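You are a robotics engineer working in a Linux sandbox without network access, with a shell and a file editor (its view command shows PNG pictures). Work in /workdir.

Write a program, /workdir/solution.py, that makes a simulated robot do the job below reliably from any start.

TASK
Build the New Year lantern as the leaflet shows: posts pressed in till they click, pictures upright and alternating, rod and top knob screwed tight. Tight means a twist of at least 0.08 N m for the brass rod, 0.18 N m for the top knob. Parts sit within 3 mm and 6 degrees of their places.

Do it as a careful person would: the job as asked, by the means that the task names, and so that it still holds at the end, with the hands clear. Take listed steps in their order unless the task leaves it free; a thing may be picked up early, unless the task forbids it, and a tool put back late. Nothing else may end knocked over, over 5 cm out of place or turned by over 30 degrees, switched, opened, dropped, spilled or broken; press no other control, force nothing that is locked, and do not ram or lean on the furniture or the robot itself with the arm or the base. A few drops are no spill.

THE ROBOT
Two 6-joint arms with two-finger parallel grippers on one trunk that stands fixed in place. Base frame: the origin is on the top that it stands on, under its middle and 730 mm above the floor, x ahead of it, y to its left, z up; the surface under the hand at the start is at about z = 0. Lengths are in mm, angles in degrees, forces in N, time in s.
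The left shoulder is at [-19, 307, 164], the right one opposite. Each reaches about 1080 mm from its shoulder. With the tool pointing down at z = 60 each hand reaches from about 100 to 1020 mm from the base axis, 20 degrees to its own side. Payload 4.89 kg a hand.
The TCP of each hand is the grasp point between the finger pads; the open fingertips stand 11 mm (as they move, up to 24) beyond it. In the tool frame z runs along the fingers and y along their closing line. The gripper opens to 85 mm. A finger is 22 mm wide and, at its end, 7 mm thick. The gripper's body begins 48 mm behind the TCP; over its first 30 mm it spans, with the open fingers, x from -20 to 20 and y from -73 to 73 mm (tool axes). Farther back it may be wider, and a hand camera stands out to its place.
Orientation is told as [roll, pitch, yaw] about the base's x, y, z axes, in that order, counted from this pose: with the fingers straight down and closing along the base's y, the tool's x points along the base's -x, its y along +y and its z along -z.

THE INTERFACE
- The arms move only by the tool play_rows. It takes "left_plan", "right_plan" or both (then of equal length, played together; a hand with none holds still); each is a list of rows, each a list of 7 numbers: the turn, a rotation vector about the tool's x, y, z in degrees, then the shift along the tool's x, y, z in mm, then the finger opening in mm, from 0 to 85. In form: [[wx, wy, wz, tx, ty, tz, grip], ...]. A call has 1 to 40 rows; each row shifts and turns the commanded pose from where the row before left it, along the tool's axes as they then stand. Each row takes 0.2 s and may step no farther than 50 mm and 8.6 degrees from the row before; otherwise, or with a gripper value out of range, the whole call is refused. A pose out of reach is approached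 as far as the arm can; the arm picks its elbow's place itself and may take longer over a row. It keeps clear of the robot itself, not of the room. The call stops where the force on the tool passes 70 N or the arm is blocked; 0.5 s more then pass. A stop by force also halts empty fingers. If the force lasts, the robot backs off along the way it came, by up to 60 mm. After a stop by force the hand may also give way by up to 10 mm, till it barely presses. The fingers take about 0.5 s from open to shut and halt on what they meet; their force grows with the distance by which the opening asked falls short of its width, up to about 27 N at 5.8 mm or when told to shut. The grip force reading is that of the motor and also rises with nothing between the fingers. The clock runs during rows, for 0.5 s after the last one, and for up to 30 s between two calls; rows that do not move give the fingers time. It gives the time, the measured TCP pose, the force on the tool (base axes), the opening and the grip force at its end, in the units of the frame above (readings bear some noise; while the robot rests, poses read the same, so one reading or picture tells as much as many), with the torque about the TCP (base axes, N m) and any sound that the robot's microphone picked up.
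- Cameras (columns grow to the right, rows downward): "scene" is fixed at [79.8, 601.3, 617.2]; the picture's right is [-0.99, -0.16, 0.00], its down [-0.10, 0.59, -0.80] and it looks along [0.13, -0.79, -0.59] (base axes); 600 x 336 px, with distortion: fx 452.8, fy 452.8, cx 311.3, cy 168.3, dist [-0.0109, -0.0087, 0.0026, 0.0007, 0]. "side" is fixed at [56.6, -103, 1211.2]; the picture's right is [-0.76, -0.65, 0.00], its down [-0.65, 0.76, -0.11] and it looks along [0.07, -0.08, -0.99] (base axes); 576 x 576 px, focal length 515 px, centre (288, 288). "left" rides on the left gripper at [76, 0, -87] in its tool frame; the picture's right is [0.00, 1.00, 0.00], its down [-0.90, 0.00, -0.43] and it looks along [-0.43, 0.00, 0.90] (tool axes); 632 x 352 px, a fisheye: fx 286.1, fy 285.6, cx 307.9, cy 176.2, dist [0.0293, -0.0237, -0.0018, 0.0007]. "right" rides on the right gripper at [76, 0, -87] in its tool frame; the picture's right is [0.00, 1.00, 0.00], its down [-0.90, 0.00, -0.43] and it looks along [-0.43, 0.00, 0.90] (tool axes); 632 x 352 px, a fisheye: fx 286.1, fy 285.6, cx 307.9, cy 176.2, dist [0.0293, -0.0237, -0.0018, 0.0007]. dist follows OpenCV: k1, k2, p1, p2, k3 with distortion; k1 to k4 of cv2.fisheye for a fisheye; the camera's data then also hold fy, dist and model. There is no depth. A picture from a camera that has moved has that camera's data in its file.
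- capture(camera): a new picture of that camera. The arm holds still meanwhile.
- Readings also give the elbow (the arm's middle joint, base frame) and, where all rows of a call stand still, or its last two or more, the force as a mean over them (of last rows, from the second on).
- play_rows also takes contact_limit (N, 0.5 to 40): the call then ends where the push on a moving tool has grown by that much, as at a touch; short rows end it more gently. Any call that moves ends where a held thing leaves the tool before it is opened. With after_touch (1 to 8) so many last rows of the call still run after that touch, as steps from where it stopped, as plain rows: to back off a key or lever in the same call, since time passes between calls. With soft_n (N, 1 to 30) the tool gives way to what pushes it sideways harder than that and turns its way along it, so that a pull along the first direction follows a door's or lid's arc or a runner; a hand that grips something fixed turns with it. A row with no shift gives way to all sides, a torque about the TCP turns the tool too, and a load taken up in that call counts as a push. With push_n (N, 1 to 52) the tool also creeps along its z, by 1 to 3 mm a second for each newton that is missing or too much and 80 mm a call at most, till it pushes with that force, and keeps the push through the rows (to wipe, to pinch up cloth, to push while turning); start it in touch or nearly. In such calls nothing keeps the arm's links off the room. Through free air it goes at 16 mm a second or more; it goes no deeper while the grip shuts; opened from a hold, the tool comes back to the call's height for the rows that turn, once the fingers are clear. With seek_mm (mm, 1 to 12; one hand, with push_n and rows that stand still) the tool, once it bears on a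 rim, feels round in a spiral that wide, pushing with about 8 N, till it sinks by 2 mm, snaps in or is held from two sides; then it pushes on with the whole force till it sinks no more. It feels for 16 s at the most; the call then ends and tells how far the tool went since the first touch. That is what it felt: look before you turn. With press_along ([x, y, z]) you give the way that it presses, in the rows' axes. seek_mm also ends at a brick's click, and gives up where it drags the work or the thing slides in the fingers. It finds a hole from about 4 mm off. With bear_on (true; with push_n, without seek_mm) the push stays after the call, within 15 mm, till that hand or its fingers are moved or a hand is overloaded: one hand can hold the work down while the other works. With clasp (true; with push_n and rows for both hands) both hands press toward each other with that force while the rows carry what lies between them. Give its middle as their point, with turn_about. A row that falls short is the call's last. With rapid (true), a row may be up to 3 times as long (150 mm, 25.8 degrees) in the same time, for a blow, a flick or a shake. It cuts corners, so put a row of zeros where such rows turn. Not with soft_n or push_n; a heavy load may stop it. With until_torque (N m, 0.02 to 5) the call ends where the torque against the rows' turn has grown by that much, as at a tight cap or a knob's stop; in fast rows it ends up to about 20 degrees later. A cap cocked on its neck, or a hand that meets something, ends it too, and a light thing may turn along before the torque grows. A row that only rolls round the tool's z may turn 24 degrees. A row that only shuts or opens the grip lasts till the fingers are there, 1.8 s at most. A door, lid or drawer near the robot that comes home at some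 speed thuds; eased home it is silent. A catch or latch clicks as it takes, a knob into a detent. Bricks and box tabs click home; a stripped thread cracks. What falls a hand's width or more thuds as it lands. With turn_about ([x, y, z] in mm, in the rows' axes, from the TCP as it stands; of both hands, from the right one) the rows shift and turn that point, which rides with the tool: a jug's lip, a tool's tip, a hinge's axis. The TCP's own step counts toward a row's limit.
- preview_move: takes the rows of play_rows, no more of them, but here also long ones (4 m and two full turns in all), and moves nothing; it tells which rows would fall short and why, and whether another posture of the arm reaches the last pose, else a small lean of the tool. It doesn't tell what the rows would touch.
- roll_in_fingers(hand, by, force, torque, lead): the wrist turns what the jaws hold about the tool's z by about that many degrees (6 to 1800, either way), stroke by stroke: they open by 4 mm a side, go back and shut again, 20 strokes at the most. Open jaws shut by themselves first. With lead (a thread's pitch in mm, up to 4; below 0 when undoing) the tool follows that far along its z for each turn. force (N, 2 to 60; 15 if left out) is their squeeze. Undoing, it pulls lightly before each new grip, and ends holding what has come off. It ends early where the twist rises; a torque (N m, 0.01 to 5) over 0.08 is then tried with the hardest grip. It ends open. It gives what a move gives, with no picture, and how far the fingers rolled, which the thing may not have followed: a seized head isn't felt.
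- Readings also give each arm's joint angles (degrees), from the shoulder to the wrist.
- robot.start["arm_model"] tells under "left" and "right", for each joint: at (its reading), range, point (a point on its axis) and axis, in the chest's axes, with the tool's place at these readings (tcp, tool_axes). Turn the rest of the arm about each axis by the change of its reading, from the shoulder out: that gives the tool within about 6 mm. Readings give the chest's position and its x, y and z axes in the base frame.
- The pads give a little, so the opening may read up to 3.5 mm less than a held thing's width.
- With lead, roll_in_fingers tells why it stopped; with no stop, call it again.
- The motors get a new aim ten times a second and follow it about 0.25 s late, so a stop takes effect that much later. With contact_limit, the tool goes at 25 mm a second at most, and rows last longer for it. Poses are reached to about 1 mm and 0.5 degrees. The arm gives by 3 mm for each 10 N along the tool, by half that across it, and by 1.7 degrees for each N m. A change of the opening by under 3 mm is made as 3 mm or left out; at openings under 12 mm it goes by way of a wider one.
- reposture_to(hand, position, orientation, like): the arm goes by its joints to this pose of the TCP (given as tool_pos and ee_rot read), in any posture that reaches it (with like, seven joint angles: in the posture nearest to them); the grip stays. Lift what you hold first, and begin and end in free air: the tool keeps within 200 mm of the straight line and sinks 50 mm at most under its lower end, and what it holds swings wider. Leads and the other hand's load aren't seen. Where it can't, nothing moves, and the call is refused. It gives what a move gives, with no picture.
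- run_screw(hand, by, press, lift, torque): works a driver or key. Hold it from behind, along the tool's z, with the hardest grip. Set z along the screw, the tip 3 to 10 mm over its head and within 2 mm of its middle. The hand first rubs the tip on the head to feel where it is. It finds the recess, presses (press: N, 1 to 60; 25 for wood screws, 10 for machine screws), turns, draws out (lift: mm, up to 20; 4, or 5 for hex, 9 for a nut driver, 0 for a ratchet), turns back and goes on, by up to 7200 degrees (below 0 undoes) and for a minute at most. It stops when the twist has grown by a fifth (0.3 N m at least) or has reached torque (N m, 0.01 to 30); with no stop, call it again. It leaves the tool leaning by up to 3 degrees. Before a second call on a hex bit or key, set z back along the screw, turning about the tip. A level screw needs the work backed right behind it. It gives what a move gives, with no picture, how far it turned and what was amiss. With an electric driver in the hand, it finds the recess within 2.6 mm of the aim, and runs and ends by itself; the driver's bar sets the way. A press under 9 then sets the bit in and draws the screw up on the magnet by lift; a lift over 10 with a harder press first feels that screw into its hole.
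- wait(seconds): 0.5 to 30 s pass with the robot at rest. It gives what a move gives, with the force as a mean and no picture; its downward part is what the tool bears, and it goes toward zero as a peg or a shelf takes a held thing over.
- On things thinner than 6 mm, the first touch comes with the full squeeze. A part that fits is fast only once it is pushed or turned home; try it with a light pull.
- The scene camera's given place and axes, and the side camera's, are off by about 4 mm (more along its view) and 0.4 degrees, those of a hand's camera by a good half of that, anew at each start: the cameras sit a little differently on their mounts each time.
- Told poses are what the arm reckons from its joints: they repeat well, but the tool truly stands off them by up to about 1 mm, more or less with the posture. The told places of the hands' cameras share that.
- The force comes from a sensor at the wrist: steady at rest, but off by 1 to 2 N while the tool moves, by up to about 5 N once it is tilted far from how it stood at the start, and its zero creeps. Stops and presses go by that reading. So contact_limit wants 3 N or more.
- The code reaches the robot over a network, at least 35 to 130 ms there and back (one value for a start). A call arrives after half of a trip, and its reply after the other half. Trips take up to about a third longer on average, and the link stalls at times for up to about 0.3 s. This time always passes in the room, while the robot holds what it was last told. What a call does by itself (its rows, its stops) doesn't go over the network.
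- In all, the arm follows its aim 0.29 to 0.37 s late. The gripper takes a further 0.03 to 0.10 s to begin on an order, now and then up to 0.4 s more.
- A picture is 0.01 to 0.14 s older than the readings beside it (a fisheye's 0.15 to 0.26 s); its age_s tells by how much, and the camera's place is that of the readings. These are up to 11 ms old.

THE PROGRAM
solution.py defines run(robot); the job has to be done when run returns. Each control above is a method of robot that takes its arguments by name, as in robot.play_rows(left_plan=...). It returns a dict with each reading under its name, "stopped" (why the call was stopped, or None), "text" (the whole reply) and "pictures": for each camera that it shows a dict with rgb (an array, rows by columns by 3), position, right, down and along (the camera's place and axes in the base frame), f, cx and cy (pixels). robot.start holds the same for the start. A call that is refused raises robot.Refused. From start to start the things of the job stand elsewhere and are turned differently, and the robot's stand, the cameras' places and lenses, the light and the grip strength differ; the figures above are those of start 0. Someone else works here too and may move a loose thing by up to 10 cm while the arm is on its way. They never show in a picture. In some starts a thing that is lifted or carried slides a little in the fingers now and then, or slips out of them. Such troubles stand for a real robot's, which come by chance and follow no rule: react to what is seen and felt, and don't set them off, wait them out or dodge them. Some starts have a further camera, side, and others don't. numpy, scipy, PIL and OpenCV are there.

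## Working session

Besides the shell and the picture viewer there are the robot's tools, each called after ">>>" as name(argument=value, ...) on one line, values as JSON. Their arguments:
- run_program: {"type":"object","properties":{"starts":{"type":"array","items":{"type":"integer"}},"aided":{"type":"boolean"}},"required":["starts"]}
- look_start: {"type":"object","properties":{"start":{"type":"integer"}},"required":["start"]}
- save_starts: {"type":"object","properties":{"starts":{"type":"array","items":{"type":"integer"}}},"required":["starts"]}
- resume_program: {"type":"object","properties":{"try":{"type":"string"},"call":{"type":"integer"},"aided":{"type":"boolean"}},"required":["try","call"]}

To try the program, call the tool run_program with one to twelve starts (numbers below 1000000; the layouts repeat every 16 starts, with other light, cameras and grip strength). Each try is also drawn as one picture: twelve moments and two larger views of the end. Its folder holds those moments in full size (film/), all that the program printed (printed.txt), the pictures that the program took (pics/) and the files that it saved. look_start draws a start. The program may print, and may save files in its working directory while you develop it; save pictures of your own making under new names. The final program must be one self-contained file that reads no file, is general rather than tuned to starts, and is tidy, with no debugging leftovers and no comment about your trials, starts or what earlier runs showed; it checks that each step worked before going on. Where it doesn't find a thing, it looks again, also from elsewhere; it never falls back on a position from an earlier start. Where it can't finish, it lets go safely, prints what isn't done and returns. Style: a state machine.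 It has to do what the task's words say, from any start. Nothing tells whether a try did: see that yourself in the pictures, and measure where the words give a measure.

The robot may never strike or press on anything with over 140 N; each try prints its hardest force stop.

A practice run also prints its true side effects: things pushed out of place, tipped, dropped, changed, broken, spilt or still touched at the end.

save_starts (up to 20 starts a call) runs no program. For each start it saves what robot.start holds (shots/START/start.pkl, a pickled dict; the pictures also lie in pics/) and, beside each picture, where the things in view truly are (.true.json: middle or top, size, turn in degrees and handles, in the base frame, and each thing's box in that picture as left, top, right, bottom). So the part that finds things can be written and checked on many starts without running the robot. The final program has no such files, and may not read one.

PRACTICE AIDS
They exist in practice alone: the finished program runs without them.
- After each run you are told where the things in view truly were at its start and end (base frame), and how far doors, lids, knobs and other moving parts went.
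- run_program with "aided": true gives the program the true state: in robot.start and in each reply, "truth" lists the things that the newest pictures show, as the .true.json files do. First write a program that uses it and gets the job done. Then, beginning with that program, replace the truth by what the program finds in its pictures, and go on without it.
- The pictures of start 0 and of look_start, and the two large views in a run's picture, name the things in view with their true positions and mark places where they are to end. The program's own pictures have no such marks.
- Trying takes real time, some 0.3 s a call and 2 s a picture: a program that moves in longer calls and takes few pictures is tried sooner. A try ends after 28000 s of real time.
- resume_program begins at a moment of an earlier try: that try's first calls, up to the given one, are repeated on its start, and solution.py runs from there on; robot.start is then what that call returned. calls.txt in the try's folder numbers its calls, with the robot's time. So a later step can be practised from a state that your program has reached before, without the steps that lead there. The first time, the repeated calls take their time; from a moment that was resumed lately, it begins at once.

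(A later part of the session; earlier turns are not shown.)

```bash
cd /workdir && cat src/k_job.py; cat ex/dbg.py; cat mkr.sh pr.sh tmp/ed.py
```

```text
# ---------------------------------------------------------------- the job

# Where a part goes: its seats in the base's frame, the height at which it first meets the lantern, the heights at
# which it has to pass a tight opening, the height that it arrives at, and how far above its seat the fingers stop.
Step = collections.namedtuple("Step", "kind seats entry gates arrival short")
ROD_TOP = BASE_TOP + 175
ROOF_SEAT = CROWN_SEAT + 10
STEPS = ([Step(ROD, [flat((0, 0), 0, BASE_TOP)], 37, (), 70, 8.3),
          Step(RING, [flat((0, 0), 0, BASE_TOP)], ROD_TOP, (ROD_TOP, ROD_TOP - 20), ROD_TOP + 30, 0),
          Step(TUBE, [flat((0, 0), 0, BASE_TOP + 10)], ROD_TOP, (BASE_TOP + 20,), ROD_TOP + 30, 0)] +
         [Step(POST, [flat(POST_CIRCLE * heading(60 * k), 0, BASE_TOP - 10) for k in range(6)], BASE_TOP, (BASE_TOP,), 160, 2)] * 6 +
         [Step(CROWN, [flat((0, 0), 0, CROWN_SEAT)], 132, (132, 128), ROD_TOP + 30, 0)] +
         [Step(BLOSSOM, [side_place(k, BASE_TOP - 12) for k in (0, 2, 4)], ROOF_SEAT, (ROOF_SEAT, BASE_TOP), 170, 8.7)] * 3 +
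         [Step(BAMBOO, [side_place(k, BASE_TOP - 12) for k in (1, 3, 5)], ROOF_SEAT, (ROOF_SEAT, BASE_TOP), 170, 8.7)] * 3 +
         [Step(ROOF, [flat((0, 0), 0, ROOF_SEAT)], ROD_TOP, (ROD_TOP - 35, ROD_TOP - 55, 140), ROD_TOP + 30, 0),
          Step(JADE, [flat((0, 0), 0, ROOF_SEAT + 56)], ROD_TOP, (ROD_TOP,), ROD_TOP + 30, 0),
          Step(KNOB, [flat((0, 0), 0, ROOF_SEAT + 66)], ROD_TOP, (), ROD_TOP + 30, 5.7)])
TIGHT = {ROD: 0.11, KNOB: 0.23}
LIFTS = {ROD: 35.0, POST: 30.0, BLOSSOM: 42.0, BAMBOO: 42.0}
LEAST_SCORE = {ROOF: 0.42, CROWN: 0.5, BASE: 0.45, RACK: 0.24, STAND: 0.25, TUBE: 0.35, RING: 0.3, JADE: 0.2, KNOB: 0.38}


class Job:
    """The state machine: each state does one piece of work and gives the next state."""

    def __init__(self, robot):
        self.world = World()
        self.arm = Arm(robot, self.world)
        self.eye = Eye(self.arm, self.world)
        self.planner = Planner(self.arm, self.world)
        self.hand = Hand(self.arm, self.eye, self.planner)
        self.loose = {kind: Thing(kind) for kind in LEAST_SCORE}
        self.base, self.rack, self.stand = (self.loose[kind] for kind in (BASE, RACK, STAND))
        self.world.things = (list(self.loose.values()) + [Thing(ROD, self.stand, ROD_HOLE)] +
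                             [Thing(POST, self.stand, hole) for hole in POST_HOLES] +
                             [Thing(BLOSSOM if k < 3 else BAMBOO, self.rack, slot) for k, slot in enumerate(RACK_SLOTS)])
        self.table_edge = TABLE_LOW[1]
        self.homes = {}
        self.built = []
        self.part = self.move = None

    # ---- finding the things

    def wake(self):
        """Raises both arms without swinging them, the left one looking about on its way out of the work."""
        arm = self.arm
        swing, roll = arm.joints[[0, 6]]
        if arm.joints[1] < -60:
            for lift, bend in ((-55, 25), (-30, 15), (0, 20)):
                arm.reposture("right", vec(swing, lift, 0, bend, lift + bend, 90, roll))
            arm.reposture("right", vec(40, 0, 0, 20, 20, 90, 40))
        else:
            arm.shift(max(0, 400 - arm.tool.p[2]) * UP)
        swing, roll = vec(arm.reply["left_joint angles"])[[0, 6]]
        self.views = []
        for posture in ((0, 0, 70, 70, 90, roll), (0, 0, 70, 60, 100, 10), (-10, 0, 50, 15, 95, 10)):
            arm.reposture("left", vec(swing, posture))
            self.views.append(self.eye.snap("left"))
        arm.reposture("left", vec(swing, -20, 0, 40, 20, 90, 10))
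        self.world.fixed = np.vstack([MAST, left_arm_balls(vec(arm.reply["left_joint angles"]))])
        return self.survey

    def survey(self):
        """Looks over the table; the shoulder only swings once the tall things near it are known."""
        seen, near = np.zeros(len(TABLE_SPOTS)), 1 + 2 * (np.linalg.norm(TABLE_SPOTS - ARM_BASE, axis=1) < 380)
        for _ in range(3):
            self.views += self.eye.look_round(4, seen, self.arm.joints[:1], near)
            self.take_stock(self.views)
            if self.rack.pose and self.stand.pose:
                break
        else:
            raise Trouble("the rack and the stand were not both found")
        self.views += self.eye.look_round(5, seen, None, near)
        self.take_stock(self.views)
        return self.clear_rack

    def take_stock(self, views):
        """Finds every loose thing in the views, and what else stands on the table."""
        evidence, taken = Evidence(views), NO_SOLIDS
        for thing in self.loose.values():
            thing.put(None)
        for kind, thing in self.loose.items():
            riders = [(rider.kind, rider.seat) for rider in self.world.group(thing)[1:]]
            yaws = range(0, 360, 12) if riders else range(0, 60, 10) if kind.fold else (0,)
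            pose, score = evidence.best(riders or [(kind, Pose())], yaws, taken)
            note("stock", thing, pose, score)
            if score > LEAST_SCORE[kind]:
                thing.put(pose)
                taken = np.vstack([taken, thing.solids()])
        for thing in self.loose.values():
            if thing.pose and thing.kind.fold:
                self.eye.settle_on(views, thing)
        self.world.clutter, self.table_edge = clutter_seen(views, self.world.known())

    # ---- making room

    def shoulder_gap(self, holder, pose):
        """The room between the swinging shoulder and what the holder holds, were it at this pose."""
        edges = [rider.seat((x * rider.kind.radius, 0, 0)) for rider in self.world.group(holder)[1:] for x in (-1, 0, 1)]
        return np.linalg.norm((pose(np.reshape(edges, (-1, 3))) - ARM_BASE)[:, :2], axis=1).min(initial=1e3) - SHOULDER_SWEEP

    def plan_tow(self, holder, wanted, ignore=()):
        handles = self.world.group(holder)[1:] if holder is self.rack else [holder]
        return self.planner.tow(holder, handles, wanted, self.table_edge, ignore)

    def pull_clear(self, holder):
        """Slides a holder out of the shoulder's sweep, or moves a part that hinders that; tells whether it did either."""
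        off_mast = lambda pose: min(norm((pose @ rider.seat).p[:2]) for rider in self.world.group(holder)[1:]) > 150
        wanted = lambda pose: self.shoulder_gap(holder, pose) > 12 and off_mast(pose)
        tow = self.plan_tow(holder, wanted)
        if tow:
            self.homes.setdefault(holder, holder.pose)
            self.hand.tow(holder, tow)
            return True
        near = [thing for thing in self.loose.values() if thing.pose and not thing.holder and thing not in
                (self.rack, self.stand) and len(self.world.group(thing)) == 1]
        for thing in sorted(near, key=lambda thing: norm(thing.pose.p - holder.pose.p))[:4]:
            tow = self.plan_tow(holder, wanted, [thing])
            if tow and self.stand_elsewhere(thing, np.vstack([holder.solids(pose) for pose in tow.path])):
                return True
        return False

    def clear_rack(self):
        if self.shoulder_gap(self.rack, self.rack.pose) < 5 and self.pull_clear(self.rack):
            return self.clear_rack
        return self.place_base

    def free_spots(self, thing, margin, keep_out=NO_SOLIDS):
        """Places on the table where the thing would have this much room, and the room that it has there."""
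        spots = np.array([(x, y, 0) for x in range(0, 720, 12) for y in range(-1140, 400, 12)], float)
        spots = np.vstack([thing.pose.p * (1, 1, 0), spots])
        others = [self.world.solids(self.world.group(thing)), solid((0, 0), 0, 70), solid(ARM_BASE, 0, 100), keep_out]
        others += [holder.solids(home) for holder, home in self.homes.items()]
        gaps = np.minimum(footprint_gaps(spots, np.vstack(others)), spots[:, 1] - self.table_edge - 30) - thing.kind.radius
        return spots[gaps > margin], gaps[gaps > margin]

    def stand_elsewhere(self, thing, keep_out=NO_SOLIDS, suits=lambda: True):
        """Stands a thing on a free spot at which it suits; tells whether there was one."""
        start, lift = (thing.holder, thing.seat), LIFTS.get(thing.kind, 20.0)
        spots, gaps = self.free_spots(thing, 14, keep_out)
        away = np.linalg.norm((spots - ARM_BASE)[:, :2], axis=1)
        cost = 0.2 * np.linalg.norm(spots - thing.pose.p, axis=1) + 2 * np.maximum(0, 350 - away) - np.minimum(gaps, 70)
        for _ in range(min(8, len(cost))):
            spot = flat(spots[cost.argmin()], thing.pose.yaw)
            cost[np.linalg.norm(spots - spot.p, axis=1) < 60] += 1000
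            thing.put(spot)
            suited = suits()
            thing.holder, thing.seat = start
            moves = self.planner.moves(thing, [spot @ turned for turned in symmetries(thing.kind)], 35, lift) if suited else []
            move = self.planner.passable(thing, moves, lift, 35)
            if move:
                note("move", thing, move)
                self.set_down(thing, move)
                return True
        return False

    def rehearse(self):
        """The least merit among the best moves of all the steps, were the lantern built where the base now stands."""
        kept, least = [(thing, thing.holder, thing.seat) for thing in self.world.things], 2.0
        for step in STEPS:
            part, moves = self.choose(step)
            note("rehearse", step, moves)
            if part.pose and not (moves and moves[0].merit > 0.75):
                moves = self.planner.placings(part, self.goals(step), *self.column(step))
            least = min(least, moves[0].merit if moves else -1.0 if part.pose else least)
            if least < 0:
                break
            part.put(moves[0].goal - step.short * UP if moves else self.base.pose @ step.seats[0], self.base)
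        for thing, holder, seat in kept:
            thing.holder, thing.seat = holder, seat
        return least

    def choose_site(self):
        """A pose for the base at which every step can be done, and the move that takes it there (None: it stays)."""
        base, start = self.base, self.base.pose
        spots, gaps = self.free_spots(base, 4)
        away = np.linalg.norm((spots - ARM_BASE)[:, :2], axis=1)
        cost = (0.1 * np.linalg.norm(spots - start.p, axis=1) + 1.2 * np.maximum(0, 365 - away) +
                0.15 * np.maximum(0, away - 520) - 0.8 * np.minimum(gaps, 30) + np.maximum(0, 290 - np.linalg.norm(spots, axis=1)))
        cost[np.linalg.norm(spots - start.p, axis=1) < 1] -= 45
        cost[(away < 305) | (away > 800)] = math.inf
        best = (0.0, None, None)
        for _ in range(6):
            if not len(cost) or cost.min() == math.inf or best[0] > 0.7:
                break
            spot = spots[cost.argmin()]
            cost[np.linalg.norm(spots - spot, axis=1) < 40] = math.inf
            stays = norm(spot - start.p) < 1
            goals = [flat(spot, start.yaw + 60 * k) for k in range(6)]
            move = None if stays else self.planner.passable(base, self.planner.moves(base, goals, 35, 20), 20, 35)
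            if stays or move:
                base.put(start if stays else move.goal)
                best = max(best, (self.rehearse(), base.pose, move), key=lambda option: option[0])
                note("site", spot, best[0])
                base.put(start)
        if best[1] is None:
            raise Trouble("no place to build the lantern")
        return best[1:]

    def set_down(self, thing, move):
        """Takes a thing and stands it on the table at the move's goal."""
        hand = self.hand
        hand.approach(thing, move.grip, move.way_in)
        hand.grasp(thing, move.grip, move.way_in)
        self.arm.shift(LIFTS.get(thing.kind, 20.0) * UP, 10)
        hand.go(hand.tool_for(move.goal) + 35 * UP)
        if thing.kind is not BASE:
            hand.measure_held(self.eye.snap())
        tool = hand.tool_for(move.goal)
        self.arm.ease(tool + 25 * UP)
        hand.lower(tool, (12,), limit=5 if thing.kind is BASE else 3.5, beyond=3)
        hand.let_go(move.grip.opening, flat(thing.pose.p, thing.pose.yaw))
        self.arm.shift(BACK_OFF * move.way_out, 12)

    def place_base(self):
        if not self.base.pose:
            raise Missing(self.base)
        site, move = self.choose_site()
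        if move:
            self.set_down(self.base, move)
        return self.calibrate

    def calibrate(self):
        self.arm.opening = 85.0
        self.eye.calibrate(self.base)
        return self.next_step

    # ---- building

    @property
    def step(self):
        return STEPS[len(self.built)]

    def goals(self, step):
        """The poses at which the fingers may leave the step's part."""
        placed_parts = [thing.seat.p for thing in self.world.things if thing.holder is self.base and thing.kind is step.kind]
        return [self.base.pose @ seat @ turned + step.short * UP for seat in step.seats for turned in symmetries(step.kind)
                if all(norm((seat.p - p)[:2]) > 20 for p in placed_parts)]

    @staticmethod
    def column(step):
        """How far the hand comes straight down, and whether it must stand upright."""
        return step.arrival - step.seats[0].p[2] - step.short, step.kind in TIGHT

    def choose(self, step):
        """The part that is best taken next for the step, and its moves."""
        parts = [thing for thing in self.world.things if thing.kind is step.kind and thing.holder is not self.base]
        rise, upright = self.column(step)
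        best = (parts[0], [])
        if step.kind is BAMBOO and len(parts) > 1 and self.rack in self.homes:
            parts.remove(max(parts, key=lambda part: part.seat.p[1] if part.holder is self.rack else -math.inf))
        for part in sorted((part for part in parts if part.pose), key=lambda part: -norm(part.pose.p - ARM_BASE)):
            moves = self.planner.moves(part, self.goals(step), rise, LIFTS.get(step.kind, 20.0), upright)
            if moves and (not best[1] or moves[0].merit > best[1][0].merit):
                best = (part, moves)
            if moves and moves[0].merit > 0.7:
                break
        return best

    def next_step(self):
        """Chooses how to do the next step."""
        if any(self.due_home(holder) for holder in self.homes):
            return self.return_holder
        if len(self.built) == len(STEPS):
            return self.finish
        self.part, moves = self.choose(self.step)
        if not self.part.pose:
            raise Missing(self.part)
        self.move = self.planner.passable(self.part, moves, LIFTS.get(self.step.kind, 20.0), self.column(self.step)[0])
        if not self.move or self.move.merit < 0.45:
            return self.restand
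        note("move", self.part, self.move)
        return self.fetch

    def restand(self):
        """Stands the part where the hand can take it as its step needs, or clears the way to it."""
        step, least = self.step, self.move.merit + 0.3 if self.move else 0.3
        rise, upright = self.column(step)
        suits = lambda: any(move.merit > least for move in self.planner.moves(self.part, self.goals(step), rise, 20.0, upright))
        if step.kind not in (BLOSSOM, BAMBOO) and self.stand_elsewhere(self.part, suits=suits):
            return self.next_step
        if self.move:
            return self.fetch
        if any(self.shoulder_gap(holder, holder.pose) < 5 and self.pull_clear(holder) for holder in (self.stand, self.rack)):
            return self.next_step
        raise Trouble(f"no way to take the {step.kind.name}")

    def fetch(self):
        part, move = self.part, self.move
        self.hand.approach(part, move.grip, move.way_in)
        self.hand.grasp(part, move.grip, move.way_in)
        self.arm.shift(LIFTS.get(part.kind, 20.0) * UP, 10)
        self.seat = self.base.pose.inverse() @ move.goal
        return self.bring

    def measure_lantern(self, view):
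        if not self.eye.measure([view], self.base, disc(6), (-3, -1.5, 0, 1.5, 3)):
            raise Missing(self.base)

    def bring(self):
        """Carries the part to just over its place and measures both from there."""
        arm, hand, step = self.arm, self.hand, self.step
        over = lambda z: hand.tool_for(self.base.pose @ self.seat) + (z - self.seat.p[2]) * UP
        hand.go(over(step.arrival))
        if step.arrival > step.entry + HOVER + 12 and not arm.line(over(step.entry + HOVER), 5, contact_limit=5):
            arm.line(over(step.arrival), 15)
            raise Missing(self.base)
        view = self.eye.snap()
        hand.measure_held(view)
        self.measure_lantern(view)
        if step.kind in TIGHT:
            level, aside = (BASE_TOP, 22) if step.kind is ROD else (ROD_TOP, 8.5)
            hand.gauge(self.base.pose @ self.seat + (level - self.seat.p[2]) * UP + aside * arm.tool.R[:, 1])
            hand.measure_held(self.eye.snap(), gauged=True)
        arm.settle(over(step.entry + 5))
        return self.fit

    def fit(self):
        """Lowers the part into its place and makes it fast."""
        arm, hand, step, part, move = self.arm, self.hand, self.step, self.part, self.move
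        goal = self.base.pose @ self.seat
        arm.snapped = False
        tool = hand.feel_in(hand.tool_for(goal), [gate - self.seat.p[2] for gate in step.gates],
                            beyond=0 if part.kind.fold == 2 else 2.5, within=1.6 if part.kind in TIGHT else 2.5)
        seated = goal - step.short * UP
        if part.kind in TIGHT:
            hand.screw(TIGHT[part.kind])
            part.put(seated, self.base)
        else:
            if part.kind is POST and not arm.snapped:
                hand.lower(tool, (), limit=13, beyond=8)
            hand.let_go(move.grip.opening, seated, self.base)
        arm.shift(BACK_OFF * move.way_out, 12)
        if part.kind is POST and not arm.snapped and not hand.press(seated((0, 0, POST.height + 2)), 48):
            raise Trouble("the post did not click")
        return self.check

    def check(self):
        """Looks whether the part sits as deep as it should."""
        part, seat = self.part, self.part.seat
        view = self.eye.snap()
        if not self.eye.measure([view], self.base, disc(5), range(-8, 9, 2)):
            raise Missing(self.base)
        found = self.eye.measure([view], part, np.linspace(-3 * UP, 16 * UP, 20), slack=vec(0.5, 0.5, 3, 0.5, 0.5, 0), alone=True)
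        proud = part.seat.p[2] - seat.p[2]
        note("check", part, found, proud)
        part.seat = seat
        self.built.append(part)
        return self.next_step

    def at_home(self, holder, pose, share=1.0):
        return np.all(np.less(pose.gap_to(self.homes[holder]), (40 * share, 24 * share)))

    def due_home(self, holder):
        """The stand goes back once it is empty, the rack by the last pane in it."""
        return len(self.world.group(holder)) == 1 + (holder is self.rack) and not self.at_home(holder, holder.pose)

    def return_holder(self):
        holder = next(filter(self.due_home, self.homes))
        tow = self.plan_tow(holder, lambda pose: self.at_home(holder, pose, 0.7))
        if not tow:
            raise Trouble(f"no way to slide the {holder.kind.name} back")
        self.hand.tow(holder, tow)
        return self.next_step

    def finish(self):
        self.arm.opening = 85.0
        self.eye.look_at(self.base.pose((0, 0, 100)), 400)
        return None

    def work(self, state):
        while state:
            note("state", self, state)
            state = state()


def run(robot):
    job = Job(robot)
    job.work(job.wake)


# ======== debugging hooks
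import pickle, time, traceback, sys
np.set_printoptions(precision=1, suppress=True, linewidth=200)
D = dict(calls=0, truth=[], t=0, n=0, job=None)
NAMES = {'base': 'lantern base', 'crown': 'lantern crown', 'roof': 'lantern roof', 'rod': 'brass rod', 'post': 'lantern post'}
class Spy:
    def __init__(s, robot): s._r = robot; s.start = robot.start; s.Refused = robot.Refused
    def __getattr__(s, name):
        f = getattr(s._r, name)
        def g(**k):
            r = f(**k); D['calls'] += 1; D['t'] = r.get('t', D['t'])
            if name == 'capture': D['truth'] = r.get('truth', []); D['pic'] = D['calls']
            return r
        return g
def dump(job):
    W = job.world; ix = lambda h: None if h is None else 'arm' if h is job.arm else W.things.index(h)
    return dict(things=[(ix(t.holder), t.seat and (t.seat.p, t.seat.R)) for t in W.things], tool=(job.arm.tool.p, job.arm.tool.R), q=job.arm.joints,
                mount=(job.eye.mount.p, job.eye.mount.R), clutter=W.clutter, fixed=W.fixed, edge=job.table_edge, built=[W.things.index(t) for t in job.built],
                home={W.things.index(h): (p.p, p.R) for h, p in job.homes.items()}, gap=job.arm.gap, opening=job.arm.opening, calls=D['calls'], truth=D['truth'])
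def say(*a): print(f"[{D['calls']} {D['t']:.0f}s]", *a)
def off_truth(thing, pose):
    c = pose((0, 0, thing.kind.height / 2)); T = [t for t in D['truth'] if t['name'] == NAMES.get(thing.kind.name, thing.kind.name)]
    if not T: return ''
    t = min(T, key=lambda t: norm(vec(t['centre']) - c)); per = 360 / thing.kind.fold if thing.kind.fold else 0
    return f"err {c - t['centre']} yaw {wrap(pose.yaw - t['yaw'], per) if per else 0:.0f} tilt {pose.tilt:.1f}/{t['tilt']}"
REC = []
def note(tag, *a):
    if tag == 'play':
        r = a[0].reply
        if r['stopped']: say('  stop:', r['stopped'][:110].replace('the force on the tool changed by as much as was asked', 'LIM').split('; the comm')[0], 'F', a[0].force, 'p', a[0].tool.p)
        if 'heard' in r['text']: say('  ', r['text'][r['text'].index('heard'):][:40].split('\n')[0])
    elif tag == 'measure':
        thing, pose, on_edges, tone, views, shape, found = a
        say(f"  see {thing.kind.name} {'ok' if found else 'NO'} q {on_edges:.2f} tone {tone if tone is None else round(tone, 2)} moved {pose.p - thing.pose.p} {wrap(pose.yaw - thing.pose.yaw):.1f}", off_truth(thing, pose))
        REC.append(dict(dump(D['job']), thing=D['job'].world.things.index(thing), pose=(pose.p, pose.R), q_edges=on_edges, tone=tone, pic=D['pic'], state=D['state']))
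    elif tag == 'calibrate': say('  calibrate q %.2f' % a[2], 'mount', a[3].p, np.round(rotvec_of(a[3].R) * 10) , off_truth(a[0], a[1]))
    elif tag == 'grasp': say('  grasp', a[0].kind.name, 'gap', a[2].gap, 'F', a[2].force, 'off', a[2].tool.p - a[2].aim.p)
    elif tag == 'lower': say('  lower', a[0].tool.p - a[1].p, 'F', a[0].force)
    elif tag == 'screw': say('  screw', a[0].reply['stopped'], a[0].tool.p, a[0].reply['text'][:160].replace('\n', ' '))
    elif tag == 'stock': D.setdefault('stock', {})[a[0].kind.name] = f"{a[0].kind.name[:5]} {a[1].p[0]:.0f},{a[1].p[1]:.0f} {a[2]:.2f}"
    elif tag == 'site': say('  site', a[0], round(a[1], 2))
    elif tag == 'move':
        t = a[0].pose @ a[1].grip.tool; g = a[1].goal @ a[1].grip.tool
        say('  move', a[0].kind.name, a[0].pose.p, 'z', np.round(t.R[:, 2] * 10), 'to', a[1].goal.p, 'z', np.round(g.R[:, 2] * 10), 'merit %.2f' % a[1].merit)
    elif tag == 'check': say('  check', a[0].kind.name, a[1], '%.1f' % a[2])
    elif tag == 'state':
        D['job'], D['state'] = a[0], a[1].__name__
        if D.get('stock'): say('  stock', '; '.join(D.pop('stock').values()))
        say(D['state'], f'cpu {time.process_time():.0f}')
        REC.append(dict(dump(a[0]), state=D['state'], thing=None))
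    elif tag not in ('rehearse',): say('  ' + tag, *a)
_run = run
RESUME = None
def resume(robot):
    spy = Spy(robot); spy.start = dict(robot.start, pictures=robot.capture(camera='right')['pictures'])
    rec = [r for r in pickle.load(open(f'/workdir/runs/{RESUME[0]}/rec.pkl', 'rb')) if r['thing'] is None and r['calls'] == RESUME[1]][-1 if len(RESUME) < 3 else RESUME[2]]
    job = Job(spy); W = job.world; D['calls'] = RESUME[1] + 1
    for t, (h, s) in zip(W.things, rec['things']):
        t.holder = None if h is None else W.things[h]; t.seat = s and Pose(*s)
    W.clutter, W.fixed, job.table_edge = rec['clutter'], rec['fixed'], rec['edge']; job.built = [W.things[k] for k in rec['built']]
    job.homes = {W.things[k]: Pose(*p) for k, p in (rec['home'] or {}).items()}; job.eye.mount = Pose(*rec['mount']); job.arm.opening = rec['opening']
    job.work(getattr(job, 'next_step' if rec['state'] == 'fetch' else rec['state']))
def run(robot):
    try: resume(robot) if RESUME else _run(Spy(robot))
    except Exception: traceback.print_exc(file=sys.stdout)
    finally: pickle.dump(REC, open('rec.pkl', 'wb'))
#!/bin/bash
# mkr.sh [run call]
cat src/[a-z]_*.py ex/dbg.py > solution.py
[ -n "$1" ] && echo "RESUME = ('$(basename $(ls -d runs/$1* | tail -1))', $2)" >> solution.py
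python -m py_compile solution.py; date
#!/bin/bash
d=$(ls -d runs/* | tail -1); [ -n "$1" ] && d=$(ls -d runs/$1* | tail -1)
sed -E "s/stopped in row ([0-9]*) .right hand.: the force on the tool changed by as much as was asked; the commanded pose now lies on the row.s line, as far along as the tool got/LIM\\1/g" $d/printed.txt | cut -c1-${2:-260}; echo $d; tail -1 $d/calls.txt
def sub(path, *pairs):
    p='/workdir/src/'+path; s=open(p).read()
    for a,b in zip(pairs[::2],pairs[1::2]):
        assert s.count(a)==1, (path, s.count(a), a[:80])
        s=s.replace(a,b)
    open(p,'w').write(s)
def between(path, start, end, new):
    p='/workdir/src/'+path; s=open(p).read()
    assert s.count(start)==1,(path,start,s.count(start)); i=s.index(start); j=len(s) if end is None else s.index(end,i+1)
    open(p,'w').write(s[:i]+new+s[j:])
```

```bash
cd /workdir && cat tmp/mock.py tmp/rr.py tmp/mall.sh; ls runs | tail -8; ls shots | head -50; ls tmp
```

```text
exec(open('/workdir/tmp/off.py').read())
import traceback
class Mock:
    def __init__(s,job,q,ql):
        s.job=job; s.q=vec(q); s.tool=tool_at(s.q); s.ql=ql; s.gap=85.; s.t=0; s.calls=0; s.start=job.arm.robot.start; s.width=0; s.worst=vec(99,99,99)
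    def reply(s,stopped=None,text=''):
        e=Rotation.from_matrix(s.tool.R@TOOL_DOWN).as_euler('xyz',degrees=True)
        return {'right_tool_pos':s.tool.p,'right_ee_rot':e,'right_joint angles':s.q,'left_joint angles':s.ql,'right_finger_gap':s.gap,'right_contact_force':[0,0,0],'stopped':stopped,'text':text,'t':s.t}
    def play_rows(s,right_plan,**o):
        s.calls+=1; s.t+=0.5
        for r in right_plan:
            assert norm(r[:3])<=8.6 and norm(r[3:6])<=50,r
            s.tool=s.tool@Pose(r[3:6],turn(r[:3])); s.t+=0.2; q=joints_for(s.tool)
            if q is None: print('   !! unreachable',np.round(s.tool.p))
            else: s.q=q
            s.gap=max(r[6],s.width)
        return s.reply(text='heard: snap' if 'contact_limit' in o else '')
    def roll_in_fingers(s,**k):
        s.gap=s.width+8; s.tool=s.tool-8*UP; s.q=joints_for(s.tool); return s.reply('the twist rose to the torque asked for')
def mock(s,verbose=False,until=None):
    job,P=stock(s); m=Mock(job,vec(np.clip(P[0]['q'][0],-160,40),P[-1]['q'][1:]*0+(-5,0,80,75,90,0)),P[-1]['ql']); job.arm.robot=m; job.arm.reply=m.reply(); job.arm.aim=job.arm.tool
    job.eye.snap=lambda *a:None
    job.eye.measure=lambda *a,**k:True
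    def cal(base):
        start=job.arm.tool.R[:,0]
        for turned, distance, lean in ((0, 190, 0), (80, 300, 0), (160, 190, -20), (240, 190, 0), (240, 230, -55),(300, 200, 25), (40, 230, -50)):
            job.eye.look_at(base.pose((0, 0, BASE_TOP)), distance, bearing(-start) + turned, lean)
    job.eye.calibrate=cal
    g0=job.hand.grasp; l0=job.hand.let_go
    def grasp(thing,grip,way): m.width=grip.width; g0(thing,grip,way)
    def let_go(*a): m.width=0; l0(*a)
    job.hand.gauge=lambda p:None; job.hand.grasp=grasp; job.hand.let_go=let_go
    state=job.clear_rack; t0=time.process_time(); out=[]; LOG.clear(); base0=job.base.pose; rack0=job.rack.pose
    try:
        n=0
        while state and n<200:
            n+=1; t=time.process_time(); name=state.__name__; verbose and print(name,flush=True); state=state(); dt=time.process_time()-t
            if name in('next_step','restand') and state.__name__=='fetch':
                g=job.part.pose@job.move.grip.tool; out.append(f'{job.part.kind.name[:2]}{job.move.merit*10:.0f}')
            if name=='restand': out.append(f'RE:{job.part.kind.name[:4]}'+('(stand)' if job.stand in job.homes else ''))
            if name=='return_holder' or name=='clear_rack' and state.__name__=='clear_rack': out.append(f'slide{np.round(job.rack.pose.gap_to(rack0))}'); img=img if name=='return_holder' else mapimg(job,str(s))
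            if name=='place_base': out.append(f'base{np.round(job.base.pose.gap_to(base0))}'); img=mapimg(job,str(s))
            if dt>8: out.append(f'({name} {dt:.0f}s)')
            if until and len(job.built)>=until: break
    except Trouble as e:
        out.append(f'TROUBLE in {name}: {e}')
        if verbose: traceback.print_exc()
    print(s,f'cpu {time.process_time()-t0:.0f} robot {m.t:.0f} calls {m.calls}',' '.join(out),flush=True)
    return job,(img if 'img' in dir() else mapimg(job,str(s)))
if sys.argv[1:] and sys.argv[0].endswith('mock.py'):
    for s in map(int,sys.argv[1:]): cv2.imwrite(f'/workdir/tmp/map{s}.png',mock(s)[1])
exec(open('/workdir/tmp/off.py').read())
import json
def rundir(r): return sorted(glob.glob(f'/workdir/runs/{r}*'))[-1]
def recs(r): return pickle.load(open(rundir(r)+'/rec.pkl','rb'))
def restore(rec):
    class F: start=pickle.load(open('/workdir/shots/2/start.pkl','rb'))
    job=Job(F); W=job.world
    e=Rotation.from_matrix(rec['tool'][1]@TOOL_DOWN).as_euler('xyz',degrees=True)
    job.arm.reply=dict(F.start,**{'right_tool_pos':rec['tool'][0],'right_ee_rot':e,'right_joint angles':rec['q'],'right_finger_gap':rec['gap']}); job.arm.aim=job.arm.tool; job.arm.opening=rec['opening']
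    for t,(h,s) in zip(W.things,rec['things']):
        t.holder=None if h is None else job.arm if h=='arm' else W.things[h]; t.seat=s and Pose(*s)
        if h=='arm': job.arm.held=t
    W.clutter,W.fixed,job.table_edge=rec['clutter'],rec['fixed'],rec['edge']; job.built=[W.things[k] for k in rec['built']]; job.homes={W.things[k]:Pose(*p) for k,p in (rec['home'] or {}).items()}; job.eye.mount=Pose(*rec['mount'])
    return job
def picture(r,n,hand='right'):
    caps=[int(l.split()[0]) for l in open(rundir(r)+'/calls.txt') if 'capture' in l]; fs=sorted((f[:-4] for f in glob.glob(rundir(r)+'/pics/*.png') if '/000_' not in f),key=lambda f:int(f.split('/')[-1].split('_')[0]))
    f=fs[len(fs)-len(caps)+caps.index(n)]; j=json.load(open(f+'.json')); j['rgb']=cv2.imread(f+'.png')[...,::-1].copy(); return j
def recview(r,rec):
    v=View(picture(r,rec['pic']),Pose(*rec['tool']),rec['gap'],Pose(*rec['mount'])); v.hide(np.vstack([MAST,arm_bulk(rec['q'])])); return v
def overlay(r,rec,scale=2,alone=None,**k):
    job=restore(rec); th=job.world.things[rec['thing']]; v=recview(r,rec)
    mem=[th] if (rec['tone'] is not None if alone is None else alone) else [m for m in job.world.group(th) if m.pose]
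    return draw(v,job.eye.shape_of(mem),Pose(*rec['pose']),scale,label=f"{rec['pic']} {th.kind.name} {rec['q_edges']:.2f}",**k)
if sys.argv[0].endswith('rr.py'):
    r=sys.argv[1]; want=set(map(int,sys.argv[2:]))
    show([overlay(r,x) for x in recs(r) if x['thing'] is not None and x['pic'] in want],1600)
#!/bin/bash
export OMP_NUM_THREADS=1 OPENBLAS_NUM_THREADS=1
echo $@ | tr ' ' '\n' | timeout 300 xargs -P2 -n1 python /workdir/tmp/mock.py 2>&1 | cut -c1-330
026_start15
027_start2
028_start2
029_start2
030_start2
031_start15
032_start2
032_start9
0
1
10
100001
11
12
13
14
15
16
17
18
19
2
20
21
22
23
24
25
26
27
28
29
3
30
31
33
4
40
49
5
6
7
8
9
a.png
b.png
cal.py
cal2.py
cal3.py
col.py
dev.py
ed.py
lay.py
m8.pkl
m_left.png
m_right.png
m_scene.png
m_side.png
mall.sh
map0.png
map1.png
map10.png
map11.png
map12.png
map13.png
map14.png
map15.png
map2.png
map3.png
map4.png
map5.png
map6.png
map7.png
map8.png
map9.png
mock.py
mont.py
o.png
o1.txt
o2.txt
off.py
p1.py
p2.py
p3.py
p4.py
p5.py
reach.py
rr.py
selfc.pkl
selfc.py
selfc2.py
stock0.pkl
stock1.pkl
stock10.pkl
stock11.pkl
stock12.pkl
stock13.pkl
stock14.pkl
stock15.pkl
stock2.pkl
stock3.pkl
stock4.pkl
stock5.pkl
stock6.pkl
stock7.pkl
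stock8.pkl
stock9.pkl
sum.py
sv.py
sv2.py
t.py
t2.py
t3.py
t4.py
t5.py
t6.py
t7.py
t8.py
v.py
```

```bash
cd /workdir && d=$(ls -d runs/032* | tail -1); ls -d runs/032*; ./pr.sh 032 170 | awk 'NR<75 || NR>330' | head -190
```

```text
runs/032_start2
runs/032_start9
[0 0s] wake cpu 1
[8 8s] survey cpu 1
[26 63s]   stock roof 406,-606 0.63; crown 466,-2 0.83; base 254,-370 0.76; rack 210,-94 0.41; stand 234,-626 0.45; shade 58,-202 0.63; light 314,-802 0.54; jade  222,-77
[26 63s] clear_rack cpu 31
[26 63s] place_base cpu 31
[26 63s]   site [ 408. -300.    0.] 1.16
[28 100s]   see base ok q 0.68 tone 0.72 moved [-2.1 -0.3  0. ] -0.0 err [ 0.9  0.7 -0.5] yaw 0 tilt 0.0/0
[31 107s]   grasp base gap 7.2 F [-0.3 -0.5 -0.2] off [0.1 0.1 0.3]
[35 121s]   stop: stopped in row 18 (right hand): LIM F [ 1.1  1.3 -3.4] p [ 403.8 -300.2   54.9]
[35 121s]   lower [ 0.2 -0.1 -0.1] F [ 1.1  1.3 -3.4]
[37 124s] calibrate cpu 62
[39 126s]   see base ok q 0.56 tone 0.94 moved [-0.4  0.5  0. ] -0.7 err [-0.2  0.4 -0.5] yaw -0 tilt 0.0/0
[52 158s]   calibrate q 0.80 mount [ 0.7  0.6 -1.6] [-1. -2.  2.] err [ 0.5  0.4 -0.5] yaw -0 tilt 0.0/0
[52 158s] next_step cpu 63
[52 158s]   move rod [ 232.7 -689.     5. ] z [  0.   0. -10.] to [ 408.5 -299.6   34. ] z [  0.   0. -10.] merit 1.30
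[52 158s] fetch cpu 64
[54 166s]   see stand ok q 0.53 tone None moved [ 0.6 -2.8  0. ] -0.5 
[54 166s]   see rod ok q 0.65 tone 0.84 moved [0. 0. 0.] 0.0 err [-0.2  0.2  0.5] yaw 0 tilt 0.0/0
[57 172s]   grasp rod gap 14.1 F [0.5 0.4 0.5] off [ 0.1 -0.2  0.2]
[58 174s] bring cpu 64
[60 181s]   see rod ok q 0.77 tone 0.82 moved [0.1 0.  0.4] -0.0 err [-0.5 -0.   0.7] yaw 0 tilt 0.4/0
[60 181s]   see rod ok q 0.81 tone 0.85 moved [0.5 0.  0. ] -0.0 err [0.1 0.  0.3] yaw 0 tilt 0.3/0
[60 181s]   see base ok q 0.91 tone 0.92 moved [-0.3 -0.4  0. ] -0.1 err [ 0.2 -0.  -0.5] yaw -1 tilt 0.0/0
[62 187s]   stop: stopped in row 15 (right hand): LIM F [0.1 0.3 0.8] p [ 407.2 -278.5  169.3]
[62 187s]   lower [-0.5 -0.2  0.1] F [0.1 0.3 0.8]
[64 189s]   see rod ok q 0.77 tone 0.86 moved [ 1.1  0.3 -0. ] -0.0 err [1.3 0.9 0.3] yaw 0 tilt 0.5/0
[67 194s] fit cpu 64
[68 196s]   stop: stopped in row 7 (right hand): LIM F [1.6 0.1 0.3] p [ 407.9 -300.3  177. ]
[68 196s]   lower [ 1.2  0.2 -0.5] F [1.6 0.1 0.3]
[69 258s]   screw None [ 406.1 -301.2  172.4] t: 258.4 left_tool_pos: [43.9, 260.0, 689.5] left_ee_rot: [0.1, 0.0, -29.3] left_contact_force: [0.4, -0.1, -0.3] left_mean 
[70 318s]   screw None [ 406.2 -301.2  168.7] t: 318.4 left_tool_pos: [43.9, 260.0, 689.5] left_ee_rot: [0.1, 0.0, -29.3] left_contact_force: [0.5, 0.2, -0.1] left_mean f
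[71 351s]   screw the twist at the wrist rose to the torque asked for [ 405.5 -300.9  167.7] t: 350.8 left_tool_pos: [43.9, 260.0, 689.5] left_ee_rot: [0.1, 0.0, -29.3] l
[72 353s] check cpu 64
[73 353s]   see base ok q 0.91 tone None moved [-2.1 -0.7  0. ] -2.6 err [ 0.1  0.3 -0.5] yaw -0 tilt 0.0/0
[73 353s]   see rod ok q 0.82 tone 0.71 moved [ 0.  -0.  -0.4] -0.0 err [ 0.2  0.4 -1.2] yaw 0 tilt 0.1/0
[73 353s]   check rod True -0.4
[73 353s] next_step cpu 64
[73 353s]   move light ring [ 314. -802.    0.] z [ 9. -0. -5.] to [ 406.1 -300.7   25.7] z [-2.  8. -5.] merit 1.27
[73 353s] fetch cpu 66
[75 363s]   see light ring ok q 0.86 tone 0.83 moved [ 0.4 -1.   0. ] 0.0 err [-0.6  0.   0. ] yaw 0 tilt 0.0/0
[78 369s]   grasp light ring gap 56.1 F [2.1 2.4 1.4] off [-0.3 -0.   0.2]
[79 371s] bring cpu 66
[81 378s]   see light ring ok q 0.74 tone 0.78 moved [-0.3  0.4  0.4] -0.0 err [ 0.4 -1.2  0.3] yaw 0 tilt 0.3/0
[81 378s]   see light ring ok q 0.80 tone 0.81 moved [-0.4  0.7  0. ] -0.0 err [ 0.4 -1.  -0.1] yaw 0 tilt 0.3/0
[81 378s]   see base ok q 0.78 tone None moved [-0.1 -0.2  0. ] -0.0 err [-0.   0.1 -0.5] yaw -0 tilt 0.0/0
[84 383s] fit cpu 66
[86 395s]   stop: stopped in row 17 (right hand): LIM F [ 0.2 -1.4 -0.3] p [ 408.1 -310.6   47.4]
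[86 395s]   lower [-0.2 -0.6  0.4] F [ 0.2 -1.4 -0.3]
[88 399s] check cpu 66
[89 399s]   see base ok q 0.58 tone None moved [ 0.4 -0.6  0. ] 0.5 err [ 0.4 -0.5 -0.5] yaw 0 tilt 0.0/0
[89 399s]   see light ring ok q 0.73 tone 0.84 moved [-0.4 -0.4  1.1] 0.0 err [-0.  -1.   0.8] yaw 0 tilt 0.3/0
[89 399s]   check light ring True 1.1
[89 399s] next_step cpu 66
[89 399s]   move shade tube [  58. -202.    0.] z [ 8. -0. -6.] to [ 406.4 -301.5   35.7] z [-2.  8. -6.] merit 1.17
[89 399s] fetch cpu 69
[92 418s]   see shade tube ok q 0.66 tone 0.9 moved [ 2.5 -1.4  0. ] 0.0 err [-0.5  0.6  0. ] yaw 0 tilt 0.0/0
[95 424s]   grasp shade tube gap 54.0 F [1.  2.7 1.6] off [-0.   0.6  0.1]
[96 426s] bring cpu 69
[99 438s]   see shade tube ok q 0.79 tone 0.67 moved [ 0.2  0.5 -1.6] 0.0 err [ 0.6 -0.4 -1.1] yaw 0 tilt 0.1/0
[99 438s]   see shade tube ok q 0.73 tone 0.7 moved [ 0.4  0.6 -0.1] 0.0 err [ 0.7 -0.3  0.4] yaw 0 tilt 0.1/0
[99 438s]   see base ok q 0.86 tone None moved [-1.3 -1.2  0. ] -0.6 err [-0.8 -1.7 -0.5] yaw -0 tilt 0.0/0
[103 444s] fit cpu 69
[104 452s]   stop: stopped in row 38 (right hand): LIM F [ 0.8 -0.6  0.2] p [ 405.2 -306.4   99.4]
[104 452s]   lower [-0.2 -1.2 10.6] F [ 0.8 -0.6  0.2]
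[108 456s]   stop: stopped in row 5 (right hand): LIM F [ 0.3 -0.9 -0.2] p [ 405.8 -305.3   99.3]
[108 456s]   lower [-0.2 -0.4 10.5] F [ 0.3 -0.9 -0.2]
[112 461s]   stop: stopped in row 6 (right hand): LIM F [ 0.8 -0.6 -0.5] p [ 404.4 -305.5   99.4]
[112 461s]   lower [-0.3  0.1 10.6] F [ 0.8 -0.6 -0.5]
[116 467s]   stop: stopped in row 14 (right hand): LIM F [ 0.9 -0.6 -0.7] p [ 405.6 -304.7   89.1]
[116 467s]   lower [ 0.2 -0.2  0.3] F [ 0.9 -0.6 -0.7]
[118 471s] check cpu 70
[119 471s]   see base ok q 0.53 tone None moved [1.2 0.9 0. ] 0.4 err [ 0.3 -0.7 -0.5] yaw 0 tilt 0.0/0
[119 471s]   see shade tube ok q 0.43 tone 0.79 moved [ 0.2 -0.8 -1.6] -0.0 err [ 1.8 -1.  -1.9] yaw 0 tilt 1.0/0
[119 471s]   check shade tube True -1.6
[422 1102s] bring cpu 99
[425 1108s]   see bamboo pane ok q 1.00 tone 0.53 moved [ 0.  -0.3 -0.3] 0.2 err [ 0.4  0.5 -0.3] yaw -0 tilt 0.2/0
[425 1108s]   see bamboo pane ok q 1.00 tone 0.53 moved [ 0.1 -0.4  0. ] 0.1 err [ 0.5  0.5 -0. ] yaw -0 tilt 0.3/0
[425 1108s]   see base ok q 0.69 tone None moved [ 0.7 -0.   0. ] -0.1 err [ 0.4 -0.  -0.5] yaw -0 tilt 0.0/0
[426 1111s] fit cpu 99
[427 1119s]   lower [-0.5  0.3  0.2] F [-0.3 -0.5  0.5]
[429 1122s] check cpu 99
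[430 1122s]   see base ok q 0.67 tone None moved [0.1 0.  0. ] 0.1 err [ 0.5  0.  -0.5] yaw -0 tilt 0.0/0
[430 1122s]   see bamboo pane ok q 0.86 tone 0.9 moved [-0.  -0.1  3.5] 0.0 err [ 0.5 -0.1  3.2] yaw 1 tilt 0.2/0
[430 1122s]   check bamboo pane True 3.5
[430 1122s] next_step cpu 99
[430 1122s]   move roof [ 407.4 -605.1    0. ] z [  0.   0. -10.] to [ 406.5 -301.   126. ] z [  0.   0. -10.] merit 1.30
[430 1122s] fetch cpu 102
[432 1129s]   see roof ok q 0.91 tone 0.88 moved [-0.4 -0.7  0. ] 0.3 err [0.  0.2 0. ] yaw -0 tilt 0.0/0
[435 1136s]   grasp roof gap 31.2 F [-0.4  0.   0.1] off [-0.1 -0.1  0.2]
[436 1138s] bring cpu 102
[438 1144s]   see roof ok q 0.33 tone 0.73 moved [0.  0.1 0.6] 0.1 err [-0.6  0.1  0.3] yaw -7 tilt 0.2/0
[438 1144s]   see roof ok q 0.30 tone 0.73 moved [ 0.3 -0.1  0. ] 0.2 err [-0.3 -0.  -0.3] yaw -7 tilt 0.3/0
[438 1144s]   see base NO q 0.00 tone None moved [0. 0. 0.] -3.0 err [ 0.5  0.  -0.5] yaw -3 tilt 0.0/0
Traceback (most recent call last):
  File "solution.py", line 2007, in run
    try: resume(robot) if RESUME else _run(Spy(robot))
                                      ~~~~^^^^^^^^^^^^
  File "solution.py", line 1941, in run
    job.work(job.wake)
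    ~~~~~~~~^^^^^^^^^^
  File "solution.py", line 1936, in work
    state = state()
  File "solution.py", line 1872, in bring
    self.measure_lantern(view)
    ~~~~~~~~~~~~~~~~~~~~^^^^^^
  File "solution.py", line 1860, in measure_lantern
    raise Missing(self.base)
<run_path>.Missing: the base is not where it was
runs/032_start9
438 1144.6 s capture
```

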